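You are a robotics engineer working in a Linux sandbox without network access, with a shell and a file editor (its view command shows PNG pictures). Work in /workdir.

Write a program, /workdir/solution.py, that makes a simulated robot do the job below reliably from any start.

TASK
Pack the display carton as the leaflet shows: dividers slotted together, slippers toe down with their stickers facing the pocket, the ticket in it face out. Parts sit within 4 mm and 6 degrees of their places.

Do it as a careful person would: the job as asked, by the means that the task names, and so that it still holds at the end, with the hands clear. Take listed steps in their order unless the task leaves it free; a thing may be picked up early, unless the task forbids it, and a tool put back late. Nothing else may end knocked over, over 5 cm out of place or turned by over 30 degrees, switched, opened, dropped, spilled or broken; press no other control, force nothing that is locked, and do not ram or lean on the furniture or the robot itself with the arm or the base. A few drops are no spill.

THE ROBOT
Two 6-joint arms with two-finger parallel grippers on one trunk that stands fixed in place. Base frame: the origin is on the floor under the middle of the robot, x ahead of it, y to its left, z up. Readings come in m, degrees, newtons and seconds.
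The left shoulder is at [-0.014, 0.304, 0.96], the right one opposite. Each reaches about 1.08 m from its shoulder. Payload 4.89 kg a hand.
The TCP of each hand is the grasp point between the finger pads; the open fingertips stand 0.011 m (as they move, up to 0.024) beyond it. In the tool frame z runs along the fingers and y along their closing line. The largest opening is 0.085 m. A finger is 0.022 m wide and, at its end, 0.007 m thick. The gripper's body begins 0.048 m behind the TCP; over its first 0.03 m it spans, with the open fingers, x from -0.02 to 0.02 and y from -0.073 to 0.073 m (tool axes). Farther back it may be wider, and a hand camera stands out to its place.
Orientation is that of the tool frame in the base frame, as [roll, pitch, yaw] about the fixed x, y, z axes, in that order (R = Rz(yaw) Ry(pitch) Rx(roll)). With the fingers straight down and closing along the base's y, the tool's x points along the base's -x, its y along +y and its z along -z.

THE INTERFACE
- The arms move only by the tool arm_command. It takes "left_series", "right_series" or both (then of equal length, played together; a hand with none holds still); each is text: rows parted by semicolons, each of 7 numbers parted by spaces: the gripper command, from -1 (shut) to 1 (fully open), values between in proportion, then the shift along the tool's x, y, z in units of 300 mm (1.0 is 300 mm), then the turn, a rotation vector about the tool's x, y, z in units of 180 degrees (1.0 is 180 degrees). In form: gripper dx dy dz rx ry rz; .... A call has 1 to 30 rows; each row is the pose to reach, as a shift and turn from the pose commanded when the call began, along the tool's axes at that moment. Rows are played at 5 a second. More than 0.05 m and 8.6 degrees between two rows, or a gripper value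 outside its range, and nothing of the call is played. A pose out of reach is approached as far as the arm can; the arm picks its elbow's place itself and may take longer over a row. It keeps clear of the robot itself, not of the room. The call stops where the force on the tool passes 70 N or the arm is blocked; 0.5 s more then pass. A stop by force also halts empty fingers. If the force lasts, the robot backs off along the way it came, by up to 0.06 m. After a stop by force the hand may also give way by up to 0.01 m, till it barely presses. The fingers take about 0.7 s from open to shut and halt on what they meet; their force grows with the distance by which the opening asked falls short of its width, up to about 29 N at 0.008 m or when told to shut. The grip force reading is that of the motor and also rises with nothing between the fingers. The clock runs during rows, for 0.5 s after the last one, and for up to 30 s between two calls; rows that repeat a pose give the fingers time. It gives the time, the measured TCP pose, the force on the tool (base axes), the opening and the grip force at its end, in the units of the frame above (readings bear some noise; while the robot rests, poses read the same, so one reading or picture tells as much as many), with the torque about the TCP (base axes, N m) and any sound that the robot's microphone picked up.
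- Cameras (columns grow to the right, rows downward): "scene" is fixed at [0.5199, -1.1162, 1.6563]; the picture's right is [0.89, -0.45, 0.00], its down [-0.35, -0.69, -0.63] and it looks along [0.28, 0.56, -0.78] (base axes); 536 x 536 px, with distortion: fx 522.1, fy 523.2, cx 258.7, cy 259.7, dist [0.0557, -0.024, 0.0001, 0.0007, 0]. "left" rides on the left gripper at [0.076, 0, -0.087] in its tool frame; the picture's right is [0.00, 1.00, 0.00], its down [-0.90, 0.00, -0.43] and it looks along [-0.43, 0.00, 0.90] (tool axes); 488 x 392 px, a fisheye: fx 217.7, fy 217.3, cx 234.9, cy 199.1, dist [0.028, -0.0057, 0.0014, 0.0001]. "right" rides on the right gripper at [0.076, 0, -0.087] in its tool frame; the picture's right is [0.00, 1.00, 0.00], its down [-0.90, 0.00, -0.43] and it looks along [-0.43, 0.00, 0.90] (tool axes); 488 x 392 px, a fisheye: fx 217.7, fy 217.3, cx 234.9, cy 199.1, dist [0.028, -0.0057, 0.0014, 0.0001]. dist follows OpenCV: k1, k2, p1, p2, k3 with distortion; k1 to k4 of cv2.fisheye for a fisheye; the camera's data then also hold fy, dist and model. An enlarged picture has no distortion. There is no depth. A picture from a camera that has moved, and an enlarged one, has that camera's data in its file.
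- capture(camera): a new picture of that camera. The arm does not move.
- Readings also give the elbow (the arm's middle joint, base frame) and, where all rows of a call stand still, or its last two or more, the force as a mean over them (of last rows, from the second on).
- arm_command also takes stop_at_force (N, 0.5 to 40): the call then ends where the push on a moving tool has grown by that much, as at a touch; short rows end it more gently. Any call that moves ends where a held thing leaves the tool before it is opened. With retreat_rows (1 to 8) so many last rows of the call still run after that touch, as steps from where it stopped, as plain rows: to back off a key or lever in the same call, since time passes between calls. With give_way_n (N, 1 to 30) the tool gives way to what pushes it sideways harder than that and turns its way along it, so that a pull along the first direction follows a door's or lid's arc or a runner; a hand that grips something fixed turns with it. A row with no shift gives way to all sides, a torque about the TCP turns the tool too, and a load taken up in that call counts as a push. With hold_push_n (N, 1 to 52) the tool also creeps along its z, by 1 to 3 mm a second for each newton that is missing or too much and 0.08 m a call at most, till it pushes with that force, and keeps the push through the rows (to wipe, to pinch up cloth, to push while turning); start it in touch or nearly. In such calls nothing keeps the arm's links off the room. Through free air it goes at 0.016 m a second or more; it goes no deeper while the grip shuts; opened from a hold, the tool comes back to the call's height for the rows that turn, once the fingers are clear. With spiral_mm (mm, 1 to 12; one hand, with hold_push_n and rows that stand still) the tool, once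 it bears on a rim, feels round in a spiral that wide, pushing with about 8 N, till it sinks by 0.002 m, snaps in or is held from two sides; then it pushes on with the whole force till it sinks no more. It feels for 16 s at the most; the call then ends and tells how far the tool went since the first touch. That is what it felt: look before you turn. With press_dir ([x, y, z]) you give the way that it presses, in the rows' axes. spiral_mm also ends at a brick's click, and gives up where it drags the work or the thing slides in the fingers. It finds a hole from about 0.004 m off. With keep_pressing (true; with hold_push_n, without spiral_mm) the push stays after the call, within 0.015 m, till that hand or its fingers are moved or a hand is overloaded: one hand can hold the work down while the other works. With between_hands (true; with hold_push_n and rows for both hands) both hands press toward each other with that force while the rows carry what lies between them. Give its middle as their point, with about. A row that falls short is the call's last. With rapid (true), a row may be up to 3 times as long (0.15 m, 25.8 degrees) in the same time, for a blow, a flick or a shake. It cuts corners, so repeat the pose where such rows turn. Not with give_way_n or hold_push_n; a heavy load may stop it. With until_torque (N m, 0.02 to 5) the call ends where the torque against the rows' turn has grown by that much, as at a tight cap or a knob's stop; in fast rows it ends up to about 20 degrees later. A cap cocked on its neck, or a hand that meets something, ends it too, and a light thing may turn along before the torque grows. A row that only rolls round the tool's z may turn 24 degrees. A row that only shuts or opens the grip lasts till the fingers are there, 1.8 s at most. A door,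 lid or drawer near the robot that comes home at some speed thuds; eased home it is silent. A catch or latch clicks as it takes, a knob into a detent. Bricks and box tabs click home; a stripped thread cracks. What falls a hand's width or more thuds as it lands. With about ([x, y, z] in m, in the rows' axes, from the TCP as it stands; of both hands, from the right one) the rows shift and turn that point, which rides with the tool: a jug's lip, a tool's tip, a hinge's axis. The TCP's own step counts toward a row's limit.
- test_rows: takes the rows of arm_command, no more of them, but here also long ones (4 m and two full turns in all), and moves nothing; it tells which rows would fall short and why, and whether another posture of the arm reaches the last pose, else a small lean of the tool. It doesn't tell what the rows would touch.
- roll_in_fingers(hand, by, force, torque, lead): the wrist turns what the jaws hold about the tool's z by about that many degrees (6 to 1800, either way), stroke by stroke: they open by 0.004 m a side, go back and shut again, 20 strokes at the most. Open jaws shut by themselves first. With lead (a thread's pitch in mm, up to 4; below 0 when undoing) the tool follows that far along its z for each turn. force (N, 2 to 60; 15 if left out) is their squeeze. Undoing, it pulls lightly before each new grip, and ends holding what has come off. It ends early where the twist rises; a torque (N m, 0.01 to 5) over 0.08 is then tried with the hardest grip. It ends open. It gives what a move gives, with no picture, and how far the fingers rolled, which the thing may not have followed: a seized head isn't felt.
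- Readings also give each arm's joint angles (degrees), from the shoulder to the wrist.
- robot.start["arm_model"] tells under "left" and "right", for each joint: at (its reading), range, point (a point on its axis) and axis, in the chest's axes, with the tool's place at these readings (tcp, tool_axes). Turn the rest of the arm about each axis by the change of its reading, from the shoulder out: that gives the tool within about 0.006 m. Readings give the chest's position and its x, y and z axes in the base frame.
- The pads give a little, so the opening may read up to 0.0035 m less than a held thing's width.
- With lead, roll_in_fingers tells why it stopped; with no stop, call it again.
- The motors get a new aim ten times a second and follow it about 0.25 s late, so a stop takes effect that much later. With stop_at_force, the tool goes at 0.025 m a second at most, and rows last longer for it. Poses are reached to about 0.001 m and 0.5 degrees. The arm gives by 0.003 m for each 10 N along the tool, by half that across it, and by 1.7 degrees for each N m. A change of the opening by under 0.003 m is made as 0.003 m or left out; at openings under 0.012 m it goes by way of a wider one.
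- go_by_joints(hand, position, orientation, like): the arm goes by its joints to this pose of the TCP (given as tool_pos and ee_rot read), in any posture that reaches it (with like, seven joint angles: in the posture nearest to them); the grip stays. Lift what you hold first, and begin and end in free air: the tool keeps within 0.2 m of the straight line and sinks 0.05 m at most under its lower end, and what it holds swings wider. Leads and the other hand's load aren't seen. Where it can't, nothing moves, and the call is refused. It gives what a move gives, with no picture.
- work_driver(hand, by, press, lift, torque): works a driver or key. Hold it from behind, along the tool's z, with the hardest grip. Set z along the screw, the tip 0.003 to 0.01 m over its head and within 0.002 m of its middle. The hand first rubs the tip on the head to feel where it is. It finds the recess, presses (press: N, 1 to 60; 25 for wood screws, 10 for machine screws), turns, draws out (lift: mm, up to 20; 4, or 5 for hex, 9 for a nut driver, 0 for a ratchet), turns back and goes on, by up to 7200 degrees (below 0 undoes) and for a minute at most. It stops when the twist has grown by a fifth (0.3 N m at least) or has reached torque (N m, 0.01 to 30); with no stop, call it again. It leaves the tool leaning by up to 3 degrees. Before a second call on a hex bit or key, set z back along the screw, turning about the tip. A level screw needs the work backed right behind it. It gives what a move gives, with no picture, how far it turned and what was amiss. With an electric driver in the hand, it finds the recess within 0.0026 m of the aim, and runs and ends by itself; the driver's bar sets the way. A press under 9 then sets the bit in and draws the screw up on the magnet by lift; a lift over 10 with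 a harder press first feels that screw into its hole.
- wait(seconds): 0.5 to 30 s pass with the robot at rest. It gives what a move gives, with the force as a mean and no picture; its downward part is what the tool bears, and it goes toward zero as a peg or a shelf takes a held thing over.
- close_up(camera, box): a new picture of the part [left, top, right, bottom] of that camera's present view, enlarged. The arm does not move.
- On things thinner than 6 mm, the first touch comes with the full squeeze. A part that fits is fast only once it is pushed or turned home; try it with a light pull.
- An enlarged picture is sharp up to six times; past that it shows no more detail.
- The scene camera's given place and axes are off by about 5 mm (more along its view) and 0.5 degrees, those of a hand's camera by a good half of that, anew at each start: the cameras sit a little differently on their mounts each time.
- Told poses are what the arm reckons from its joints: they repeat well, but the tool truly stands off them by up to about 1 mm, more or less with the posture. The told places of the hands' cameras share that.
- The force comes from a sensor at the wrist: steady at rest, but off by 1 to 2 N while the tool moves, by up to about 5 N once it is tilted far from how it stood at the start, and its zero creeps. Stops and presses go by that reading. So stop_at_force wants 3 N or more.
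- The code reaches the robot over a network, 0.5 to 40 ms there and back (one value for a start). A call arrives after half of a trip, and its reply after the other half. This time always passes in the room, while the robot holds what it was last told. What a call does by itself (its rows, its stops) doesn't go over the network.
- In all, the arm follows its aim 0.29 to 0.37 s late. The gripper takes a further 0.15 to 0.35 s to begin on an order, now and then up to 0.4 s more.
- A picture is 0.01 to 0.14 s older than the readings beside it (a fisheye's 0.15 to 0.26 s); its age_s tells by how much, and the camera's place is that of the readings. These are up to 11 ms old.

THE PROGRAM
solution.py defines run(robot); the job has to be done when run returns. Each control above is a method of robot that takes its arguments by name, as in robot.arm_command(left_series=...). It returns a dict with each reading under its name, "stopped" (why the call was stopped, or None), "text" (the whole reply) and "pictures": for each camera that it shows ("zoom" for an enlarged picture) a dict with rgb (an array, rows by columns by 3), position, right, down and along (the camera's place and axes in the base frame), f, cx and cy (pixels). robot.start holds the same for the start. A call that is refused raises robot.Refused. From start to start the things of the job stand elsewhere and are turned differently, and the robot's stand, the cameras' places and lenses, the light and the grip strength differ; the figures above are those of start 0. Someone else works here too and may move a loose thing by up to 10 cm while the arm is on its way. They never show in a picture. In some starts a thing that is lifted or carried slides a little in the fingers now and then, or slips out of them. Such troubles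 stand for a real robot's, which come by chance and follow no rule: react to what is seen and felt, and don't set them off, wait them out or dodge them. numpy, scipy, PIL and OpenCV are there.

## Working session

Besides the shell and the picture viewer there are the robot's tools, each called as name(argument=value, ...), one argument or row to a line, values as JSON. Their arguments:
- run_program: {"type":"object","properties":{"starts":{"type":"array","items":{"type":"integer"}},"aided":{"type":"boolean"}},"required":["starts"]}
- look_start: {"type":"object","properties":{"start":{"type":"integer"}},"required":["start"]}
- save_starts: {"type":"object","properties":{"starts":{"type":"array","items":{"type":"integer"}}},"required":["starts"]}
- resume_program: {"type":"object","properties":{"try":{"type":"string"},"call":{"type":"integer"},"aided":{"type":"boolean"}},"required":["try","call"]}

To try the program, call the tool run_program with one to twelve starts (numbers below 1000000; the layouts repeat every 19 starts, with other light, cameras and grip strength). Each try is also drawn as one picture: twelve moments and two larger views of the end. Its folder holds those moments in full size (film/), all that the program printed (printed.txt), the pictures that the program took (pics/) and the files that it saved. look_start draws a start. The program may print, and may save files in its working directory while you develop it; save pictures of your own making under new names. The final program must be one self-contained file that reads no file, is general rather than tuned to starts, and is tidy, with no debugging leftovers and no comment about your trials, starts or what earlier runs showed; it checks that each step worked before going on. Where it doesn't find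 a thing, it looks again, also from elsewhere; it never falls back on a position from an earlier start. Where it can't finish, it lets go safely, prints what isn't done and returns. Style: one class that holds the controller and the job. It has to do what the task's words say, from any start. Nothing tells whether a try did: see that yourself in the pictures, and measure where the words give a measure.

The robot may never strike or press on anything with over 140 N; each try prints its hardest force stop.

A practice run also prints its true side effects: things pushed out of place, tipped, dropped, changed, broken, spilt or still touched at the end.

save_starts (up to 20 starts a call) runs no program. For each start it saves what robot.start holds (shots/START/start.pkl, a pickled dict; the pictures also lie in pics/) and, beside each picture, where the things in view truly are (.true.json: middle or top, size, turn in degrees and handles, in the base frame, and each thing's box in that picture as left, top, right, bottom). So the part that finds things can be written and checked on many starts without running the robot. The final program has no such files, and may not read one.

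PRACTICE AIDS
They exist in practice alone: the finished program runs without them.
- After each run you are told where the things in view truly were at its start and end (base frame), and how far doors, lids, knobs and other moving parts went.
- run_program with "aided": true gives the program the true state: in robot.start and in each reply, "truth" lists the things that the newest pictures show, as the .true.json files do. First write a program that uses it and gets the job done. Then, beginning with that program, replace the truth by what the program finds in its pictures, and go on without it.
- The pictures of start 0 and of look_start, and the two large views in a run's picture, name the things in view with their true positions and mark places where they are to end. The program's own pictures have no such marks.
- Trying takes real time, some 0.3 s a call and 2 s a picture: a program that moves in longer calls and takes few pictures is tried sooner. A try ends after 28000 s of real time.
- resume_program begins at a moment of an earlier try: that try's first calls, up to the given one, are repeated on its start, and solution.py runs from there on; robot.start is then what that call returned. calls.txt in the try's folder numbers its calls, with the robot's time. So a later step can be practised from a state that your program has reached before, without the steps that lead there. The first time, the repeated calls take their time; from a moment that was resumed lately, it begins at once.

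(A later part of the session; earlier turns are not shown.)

View /workdir/runs/057_start159/film.png

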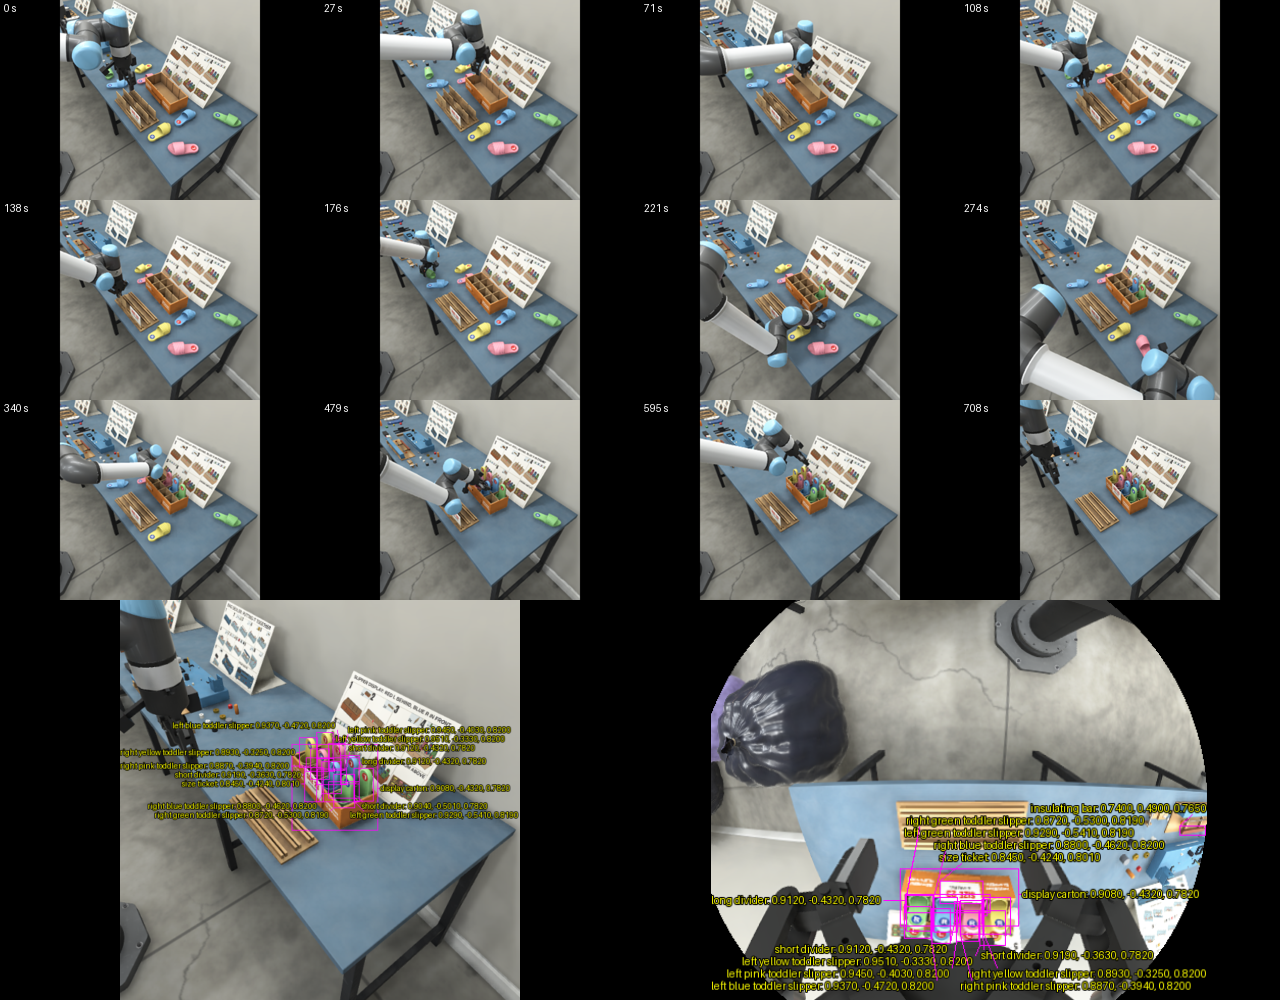

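```bash
cd /workdir && ./build.sh && awk 'length>120' solution.py; python3 -m pyflakes solution.py 2>&1 | head -3; grep -n "open(\|truth\|pickle\|_log\|TODO\|print(" solution.py; python3 - <<'E'
import ast,re,collections
s=open('/workdir/solution.py').read(); t=ast.parse(s)
words=collections.Counter(re.findall(r'[A-Za-z_]\w*',s))
names=[n.name for n in ast.walk(t) if isinstance(n,(ast.FunctionDef,ast.ClassDef))]+[x.id for n in t.body if isinstance(n,ast.Assign) for g in n.targets for x in ast.walk(g) if isinstance(x,ast.Name)]
print('unused:',[n for n in names if words[n]<2], 'classes:',[n.name for n in ast.walk(t) if isinstance(n,ast.ClassDef)])
E
cat src/p3_vision.py
```

```text
1827 solution.py
python3.13: No module named pyflakes
1814:                print(setback)
1821:            print("The right hand could not be drawn back.")
1823:        print("Not packed: " + ", ".join(missing) if missing else "The carton is packed.")
unused: ['run', '__init__'] classes: ['Packer']

# ---------------------------------------------------------------- pictures

HAND_CAMERA = frame((0.076, 0, -0.0865), [(0, 1, 0), (-0.9026, 0, -0.4305), (-0.4305, 0, 0.9026)])
BENCH_COLOUR = np.array([0.38, 0.45, 0.51])
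# Hue, half the span of hue, least saturation.
COLOURS = {"card": (29, 14, 0.28), "orange": (26, 10, 0.68), "yellow": (57, 13, 0.2), "pink": (346, 21, 0.14),
           "blue": (206, 14, 0.33), "green": (106, 30, 0.2), "bench": (207, 35, 0.11), "red": (358, 14, 0.3)}


def told_pose(shot):
    return frame(shot["position"], [shot["right"], shot["down"], shot["along"]])


def box_around(lens, seen):
    """The box of a camera's whole view whose enlargement is the square round points (camera frame)."""
    flat = np.clip(seen[:, :2] / np.maximum(seen[:, 2:], 0.02), -1.25, 1.25)
    middle, half = (flat.min(0) + flat.max(0)) / 2, max(np.ptp(flat, axis=0).max() / 2, 0.085)
    square = corners(middle - half, middle + half)
    if lens.get("model") == "fisheye":
        radius = np.linalg.norm(square, axis=1, keepdims=True) + 1e-9
        square *= np.arctan(radius) * (1 + lens["dist"][0] * np.arctan(radius) ** 2) / radius
    pixels = np.clip(square * lens["f"] + (lens["cx"], lens["cy"]), 0, lens["rgb"].shape[1::-1])
    return [int(v) for v in np.sort(pixels, axis=0)[1:3].ravel()]


def viewpoint(target, axes, distance):
    """The tool pose with these axes from which the hand camera sees a target clear of the fingers."""
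    return pose(target, axes) @ pose(-apply(HAND_CAMERA, distance * unit((0, -0.28, 1))))


def white_balance(rgb):
    """The gains that give the bench, which fills much of this picture, its proper colour."""
    cool = rgb[..., 2] / (rgb[..., 0] + 0.05)
    gains = BENCH_COLOUR / np.median(rgb[cool >= np.percentile(cool, 75)], axis=0)
    return (gains / gains.mean()).astype(np.float32)


def unclipped(picture, hue):
    """The picture with its overexposed channels raised a little, as they would be on a thing of this hue."""
    typical = cv2.cvtColor(np.float32([[(hue, 0.35, 1)]]), cv2.COLOR_HSV2RGB)
    rgb = picture["rgb"]
    wanted = np.max(rgb / np.maximum(typical, 0.87), axis=2, keepdims=True) * typical
    return rgb + picture["overexposed"] * np.maximum(wanted - rgb, 0)


def project(picture, points):
    seen = apply(inverse(picture["pose"]), points)
    return seen[..., :2] / np.maximum(seen[..., 2:], 1e-3) * picture["f"] + picture["centre"]


def sample(image, pixels):
    grid = np.clip(np.asarray(pixels, np.float32), -9, 9999)
    if grid.ndim == 2:
        return sample(image, grid[None])[0] if len(grid) else image[0, :0]
    return cv2.remap(image, grid, None, cv2.INTER_LINEAR, borderMode=cv2.BORDER_REPLICATE)


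def colour_map(picture, colour):
    """For each pixel, how well (0 to 1) it fits a named colour; "light", "busy" and "vivid" are open scales."""
    if colour not in picture["maps"]:
        rgb = unclipped(picture, COLOURS[colour][0]) if colour in COLOURS else picture["rgb"]
        smooth = cv2.GaussianBlur(rgb, (0, 0), 0.7)
        hue, saturation, value = cv2.split(cv2.cvtColor(smooth, cv2.COLOR_RGB2HSV))
        if colour == "light":
            result = 2.5 * np.log(smooth.mean(2) + 0.03)
        elif colour == "busy":
            result = np.hypot(*np.gradient(cv2.GaussianBlur(colour_map(picture, "light"), (0, 0), 0.8)))
        elif colour == "vivid":
            result = 1.5 * np.log(np.maximum(smooth[..., 0] - smooth[..., 1], 0) + 0.05)
        elif colour == "white":
            result = ramp(saturation - picture["overexposed"].max(2) / 10, 0.26, 0.18)
            result *= ramp(value / np.percentile(value, 98), 0.72, 0.85)
        elif colour == "pale":
            result = (saturation < 0.37) & (smooth[..., 0] > 0.92 * value) & (value > np.percentile(value, 98) / 2)
        else:
            middle, span, least = COLOURS[colour]
            result = (ramp(np.abs((hue - middle + 180) % 360 - 180), span + 3, span - 3)
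                      * ramp(saturation, least - 0.05, least + 0.05) * ramp(value, 0.1, 0.18))
        picture["maps"][colour] = result.astype(np.float32)
    return picture["maps"][colour]


def in_view(picture, pixels):
    return np.all((pixels > 3) & (pixels < np.array(picture["rgb"].shape[1::-1]) - 4), axis=-1)


def shown(picture, points, screens=()):
    """Which points are in the picture, and not behind a hand or one of the boxes."""
    clear = in_view(picture, project(picture, points))
    for T, low, high in [*picture["hands"], *screens]:
        eye = (picture["pose"][:3, 3] - T[:3, 3]) @ T[:3, :3]
        way = (points - T[:3, 3]) @ T[:3, :3] - eye + 1e-12
        a, b = (low - eye) / way, (high - eye) / way
        enter, leave = np.minimum(a, b).max(-1), np.maximum(a, b).min(-1)
        clear &= (enter > leave) | (enter < 0) | ((1 - enter) * np.linalg.norm(way, axis=-1) < 0.003)
    return clear


def colour_share(picture, colour, points):
    """How well the points that the picture shows fit a colour, on average."""
    seen = shown(picture, points)
    return np.sum(seen * sample(colour_map(picture, colour), project(picture, points))) / max(seen.sum(), 1)


def best_colour(pictures, colours, points):
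    """How well each point fits one of the colours, in the picture where it does so best."""
    return np.max([in_view(p, project(p, points)) * sample(colour_map(p, colour), project(p, points))
                   for p in pictures for colour in colours], axis=0)


def depth_inside(hull, pixels):
    """How far the pixels lie inside a convex polygon; below 0 is outside."""
    along = unit(np.roll(hull, -1, 0) - hull)
    outward = np.c_[along[:, 1], -along[:, 0]]
    return np.min(np.sum(outward * hull, 1) - pixels @ outward.T, axis=1)


def silhouette(solids, T, picture, count):
    """Points (thing's frame) and outward picture normals on the outline of convex solids."""
    flats = [project(picture, apply(T, solid)) for solid in solids]
    orders = [cv2.convexHull(flat.astype(np.float32), returnPoints=False).ravel() for flat in flats]
    hulls = [flat[order] for flat, order in zip(flats, orders)]
    rings = [solid[order] for solid, order in zip(solids, orders)]
    marks = [np.r_[0, np.cumsum(np.linalg.norm(np.roll(ring, -1, 0) - ring, axis=1))] for ring in rings]
    spacing = max(ends[-1] for ends in marks) / count
    points, normals = [], []
    for ring, hull, ends in zip(rings, hulls, marks):
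        where = np.interp(np.arange(spacing / 2, ends[-1], spacing), ends, np.arange(len(ends)))
        side, share = where.astype(int), (where % 1)[:, None]
        spots = ring[side] + share * (np.roll(ring, -1, 0) - ring)[side]
        outward = unit((np.roll(hull, -1, 0) - hull)[side, ::-1] * (1, -1))
        beside = project(picture, apply(T, spots)) + outward
        free = np.all([depth_inside(other, beside) < 0 for other in hulls], axis=0)
        points.append(spots[free])
        normals.append(outward[free])
    return np.vstack(points), np.vstack(normals)


def face_edges(rims, T, picture):
    """Points (thing's frame) and outward picture normals on the rims of the faces in view."""
    points, along, outward, facing = rims.transpose(1, 0, 2)
    pixels = project(picture, apply(T, points))
    normals = unit(project(picture, apply(T, points + 1e-4 * along)) - pixels)[:, ::-1] * (1, -1)
    normals *= np.sign(np.sum(normals * (project(picture, apply(T, points + 1e-4 * outward)) - pixels), 1))[:, None]
    faced = np.sum(unit(apply(inverse(T), picture["pose"][:3, 3]) - points) * facing, 1) > 0.15
    return points[faced], normals[faced]


def edge_candidates(part, T, picture, reach, screens):
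    """Looks across each visible edge of a model's part, up to reach (m), for edges in the picture.

    Gives the edge's points and normals, and a table with a row for each point: the size of a pixel,
    the noise (pixels), the places of five edges along the normal, and their strengths."""
    if "rims" in part:
        points, normals = face_edges(part["rims"], T, picture)
    else:
        points, normals = silhouette(part["solids"], T, picture, 130 / len(part["solids"]) ** 0.5)
    visible = shown(picture, apply(T, points), screens)
    points, normals = points[visible], normals[visible]
    if not len(points):
        return points, normals, np.zeros((0, 12))
    pixels = project(picture, apply(T, points))
    grain = apply(inverse(picture["pose"]) @ T, points)[:, 2] / picture["f"]
    limit = np.clip(reach / grain, 3, 70)[:, None]
    steps = np.arange(-int(limit.max()) - 4, int(limit.max()) + 5)
    lines = pixels[:, None] + steps[None, :, None] * normals[:, None]
    colours = sum(sample(picture["rgb"], lines + normals[:, None, ::-1] * (k, -k)) for k in (-1.2, 0, 1.2)) / 3
    slope = np.linalg.norm(ndimage.gaussian_filter1d(colours, 0.8, axis=1, order=1), axis=2)
    strength = np.sqrt(ramp(slope, 0.012, 0.1)) * (slope >= ndimage.maximum_filter1d(slope, 3, axis=1))
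    strength *= in_view(picture, lines) & (np.abs(steps) <= limit)
    if part["colour"]:
        member = sample(colour_map(picture, part["colour"]), lines)
        strength *= ramp(ndimage.correlate1d(member, [0.3, 0.4, 0.3, 0, -0.3, -0.4, -0.3], axis=1), 0.08, 0.4)
    rows, best = np.arange(len(points))[:, None], np.argsort(-strength[:, 1:-1], axis=1)[:, :5] + 1
    before, at, after = (slope[rows, best + k] for k in (-1, 0, 1))
    offsets = steps[best] + np.clip((after - before) / (2 * np.abs(2 * at - before - after) + 1e-9), -0.5, 0.5)
    return points, normals, np.c_[grain, np.hypot(0.5, part["tolerance"] / grain),
                                  offsets + np.sum(pixels * normals, 1)[:, None], strength[rows, best]]


def vote(slopes, offsets, strengths, widths, seed):
    """A random search for the change x that brings most edges (x @ slopes) onto edges found."""
    chance, best = np.random.default_rng(seed), np.zeros((1, len(slopes)))
    for scatter, width in zip((1.0, 0.5, 0.25, 0.12, 0.06), widths):
        tries = np.vstack([best, chance.choice(best, 400) + scatter * chance.normal(size=(400, len(slopes)))])
        moves = (tries @ slopes / width).astype(np.float32)
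        hits = np.max([strength / (1 + (moves - offset) ** 2) for offset, strength
                       in zip(np.float32(offsets.T / width), np.float32(strengths.T))], axis=0)
        best = tries[np.argsort(0.4 * np.sum(tries ** 2, 1) - hits.sum(1))[:15]]
    return best[0]


def fit(model, T, pictures, spread, reach, screens=(), about=(0, 0, 0),
        camera="scene", play=(0.0007, 0.0007, 0, 0, 0, 0), seed=0):
    """Refines a thing's pose, and the place of one camera, on the edges in the pictures.

    spread and play tell how far (m, degrees; own axes) thing and camera may be off; a seventh spread
    lets the thing's width vary by that share. The thing turns about the given point of its own.
    Gives the pose, the share of the visible edges that were found where they belong, and the
    camera's correction."""
    scales = np.diag(np.r_[play, spread, 0])
    scales = scales[scales.any(1)]

    def unpack(x):
        values = x @ scales
        correction = nudge(values[:6])
        thing = T @ pose(about) @ nudge(values[6:12]) @ inverse(pose(about)) @ np.diag([1 + values[12], 1, 1, 1])
        views = [{**p, "pose": p["pose"] @ correction} if p["camera"] == camera else p for p in pictures]
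        return thing, list(itertools.product(views, model)), correction

    def places(x, edges):
        thing, views, _ = unpack(x)
        return np.concatenate([np.sum(normals * project(picture, apply(thing, points)), 1)
                               for (picture, _), (points, normals, _) in zip(views, edges)])

    x = np.zeros(len(scales))
    for stage, radius in enumerate((reach, min(reach, 0.004), 0.002)):
        thing, views, _ = unpack(x)
        edges = [edge_candidates(part, thing, p, radius + part["tolerance"], screens) for p, part in views]
        table = np.vstack([found for _, _, found in edges])
        if len(table) < 8:
            return T, 0.0, np.eye(4)
        (grain, noise), strengths, at = table[:, :2].T, table[:, 7:], places(x, edges)
        offsets = table[:, 2:7] - at[:, None]
        slopes = np.array([places(x + 1e-3 * step, edges) - at for step in np.eye(len(x))]) / 1e-3
        change = np.zeros(len(x))
        if stage == 0:
            widths = np.geomspace(np.maximum(0.2 * reach / grain, noise), noise, 5)
            change = vote(slopes, offsets, strengths, widths, seed)
        for softness in (3, 2, 2, 2):
            misses = (offsets - (change @ slopes)[:, None]) / noise[:, None]
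            weights = ramp(strengths, 0.1, 0.5) / (1 + (misses / softness) ** 2) ** 2
            miss, pull = misses[np.arange(len(misses)), weights.argmax(1)], 0.3 * weights.max(1) * slopes / noise
            change += np.linalg.solve(pull @ (slopes / noise).T + np.eye(len(x)), pull @ miss - x - change)
        x += change
    agreed = np.any((strengths > 0.2) & (np.abs(misses) < 2.2), axis=1)
    thing, _, correction = unpack(x)
    return frame(thing[:3, 3], thing[:3, :3].T), agreed.sum() / max(len(agreed), 20), correction


def best_first(fits):
    return sorted(fits, key=lambda result: -result[1])


def first_good(fits, good=0.8):
    """The first fit that leaves no doubt, or else the best one."""
    doubtful = []
    for result in fits:
        if result[1] > good:
            return result
        doubtful.append(result)
    return best_first(doubtful)[0]


def search(part, rest, pictures, low, high, yaws=range(0, 360, 12), step=0.005):
    """Poses, likeliest first, in which a thing's colour fills its outline and ends there.

    It lies in its resting pose, turned about the vertical, between low and high (x, y)."""
    middle = apply(rest, np.vstack(part["solids"]).mean(0))
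    spots = np.dstack(np.meshgrid(np.arange(low[0], high[0], step), np.arange(low[1], high[1], step), middle[2]))
    pixels = [project(picture, spots) for picture in pictures]
    coloured = [in_view(p, at) * sample(cv2.blur(colour_map(p, part["colour"]), (21, 21)), at)
                for p, at in zip(pictures, pixels)]
    spots = spots[np.max(coloured, axis=0) > 0.5]
    tiles, found = (spots[:, :2] // 0.12) @ (100, 1), []
    for tile, yaw in itertools.product(np.unique(tiles), yaws):
        group, turned = spots[tiles == tile], pose(R=turn("z", yaw)) @ rest
        T = pose((group.mean(0) - apply(turned, np.vstack(part["solids"]).mean(0))) * (1, 1, 0)) @ turned
        shifts, contrast, count = group - group.mean(0), 0, 0
        for picture in pictures:
            if in_view(picture, project(picture, group)).any():
                points, normals = silhouette(part["solids"], T, picture, 50 / len(part["solids"]) ** 0.5)
                at = project(picture, apply(T, points) + shifts[:, None])
                across = normals * 1.2 * step * picture["f"] / apply(inverse(picture["pose"]), group[0])[2]
                inner, outer = (sample(colour_map(picture, part["colour"]), at + k * across) for k in (-1, 1))
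                contrast += np.sum((inner - outer) * in_view(picture, at), 1)
                count += in_view(picture, at).sum(1)
        scores = contrast / (count + 10)
        found.append((scores.max(), pose(shifts[scores.argmax()]) @ T))
    kept = []
    for score, T in sorted(found, key=lambda item: -item[0]):
        rivals = [other for other in kept if near(T, other, 0.05, 181)]
        if score > 0.25 and len(rivals) < 4 and not any(near(T, other, 0.012, 13) for other in rivals):
            kept.append(T)
    return kept[:14]


def coloured_body(pictures, colour, low, high, step, known):
    """The largest clump of points that have a colour in all pictures that show them past the known boxes."""
    grid = np.stack(np.meshgrid(*(np.arange(a, b, step) for a, b in zip(low, high)), indexing="ij"), -1)
    points = grid.reshape(len(grid), -1, 3)
    seen = np.array([shown(picture, points, known) for picture in pictures])
    fits = np.array([sample(colour_map(picture, colour), project(picture, points)) > 0.5 for picture in pictures])
    solid = np.all(fits | ~seen, axis=0) & (seen.sum(0) >= len(pictures) // 2)
    clumps, count = ndimage.label(ndimage.binary_opening(solid.reshape(grid.shape[:3]), np.ones((2, 2, 2))))
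    return grid[clumps == np.bincount(clumps.ravel())[1:].argmax() + 1] if count else None


def poses_along(points):
    """Poses in the middle of a clump of points, with y either way along it and rolled all round."""
    axes = np.linalg.eigh(np.cov(points.T))[1]
    lying = pose(points.mean(0), np.c_[axes[:, 1], axes[:, 2], np.cross(axes[:, 1], axes[:, 2])])
    return [lying @ pose(R=turn("yz", (roll, flip))) for flip in (0, 180) for roll in range(0, 360, 30)]


def colours_at(pictures, points, screens=()):
    """The colours of the points in all the pictures that show them."""
    return np.vstack([sample(p["rgb"], project(p, points))[shown(p, points, screens)] for p in pictures])


def read_sticker(T, pictures, screens=()):
    """Which foot a slipper is for, by its red or dark blue sticker; None where neither is seen."""
    red, green, blue = colours_at(pictures, apply(T, sticker_ring(0.8)), screens).T
    if np.sum(red > 1.75 * np.maximum(green, blue)) > 0.3 * len(red):
        return "left"
    return "right" if np.sum(blue > 1.33 * np.maximum(red, green)) > 0.3 * len(red) else None


def blank_card(picture, kind, busy=0.08):
    """Where a picture has the colour of such a card, and no lines."""
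    coloured = colour_map(picture, "pale" if kind == "ticket" else "card") - colour_map(picture, "orange")
    return np.float32((coloured > 0.5) & (ndimage.maximum_filter(colour_map(picture, "busy"), 3) < busy))


def card_guesses(kind, picture):
    """Poses in which a card's face would be one of the large blank patches of a picture."""
    face, found = np.array(level_rectangle(*CARDS[kind][::2], 0)), []
    for busy in (0.035, 0.08, np.inf):
        blank = ndimage.binary_fill_holes(blank_card(picture, kind, busy))
        patches, _ = ndimage.label(ndimage.binary_opening(blank, iterations=3))
        for patch in np.flatnonzero(np.bincount(patches.ravel()) > 600)[1:]:
            hull = cv2.convexHull(np.argwhere(ndimage.binary_dilation(patches == patch, iterations=2).T))
            quad = (cv2.approxPolyN(hull, 4).reshape(4, 2) - picture["centre"]) / picture["f"]
            for first in (0, 1):
                _, turns, shifts, errors = cv2.solvePnPGeneric(face, np.roll(quad, first, 0), np.eye(3), None,
                                                               flags=cv2.SOLVEPNP_IPPE)
                found += [picture["pose"] @ pose(shift.ravel(), from_vector(vector) @ turn("x", 90))
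                          for vector, shift, error in zip(turns, shifts, errors) if error * shift[2] < 0.008]
    return [T for T in found if -0.03 < T[2, 3] - BENCH < 0.18]


def on_card(points, kind, T, picture, screens, border):
    """Those points (own frame) of a card at T that a picture shows so many pixels inside a face."""
    side = np.sign(apply(inverse(T), picture["pose"][:3, 3])[1])
    face = project(picture, apply(T, corners(CARDS[kind] * (-1, side, -1), CARDS[kind] * (1, side, 1))))
    inside = depth_inside(cv2.convexHull(np.float32(face))[:, 0], project(picture, apply(T, points)))
    return points[(points[:, 1] * side > 0) & shown(picture, apply(T, points), screens) & (inside > border)]


def face_shown(kind, T, pictures, screens):
    """How far (0 to 1) the pictures show blank card where one at T would be. Print and shadows are allowed for."""
    seen = [apply(T, on_card(card_points(kind)[0], kind, T, picture, screens, 6)) for picture in pictures]
    blank = np.concatenate([sample(blank_card(p, kind), project(p, points)) for p, points in zip(pictures, seen)])
    return min(blank.sum() / max(len(blank) * (0.35 if kind == "ticket" or abs(T[2, 1]) < 0.3 else 0.65), 20), 1)


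def right_way_round(kind, T, pictures, screens, expected):
    """Of the four poses in which a card has the same outline, the one that its slots or its print speak for."""
    def evidence(T, picture):
        marks = on_card(card_points(kind)[1], kind, T, picture, screens, 3)
        if kind == "ticket":
            return np.sum(sample(colour_map(picture, "red"), project(picture, apply(T, marks))) - 0.06)
        on, left, right = (np.log(sample(picture["rgb"], project(picture, apply(T, marks + (x, 0, 0)))) + 0.03)
                           for x in (0, -0.006, 0.006))
        line = np.linalg.norm(2 * on - left - right, axis=1) - np.linalg.norm(left - right, axis=1)
        return np.sum(np.clip(line, 0, 0.7) - 0.1)

    return max((T @ np.diag([x, x * z, z, 1]) for z in (1, -1) for x in (1, -1)),
               key=lambda way: 3 * near(way, expected, 0.03, 25) + sum(evidence(way, picture) for picture in pictures))
```

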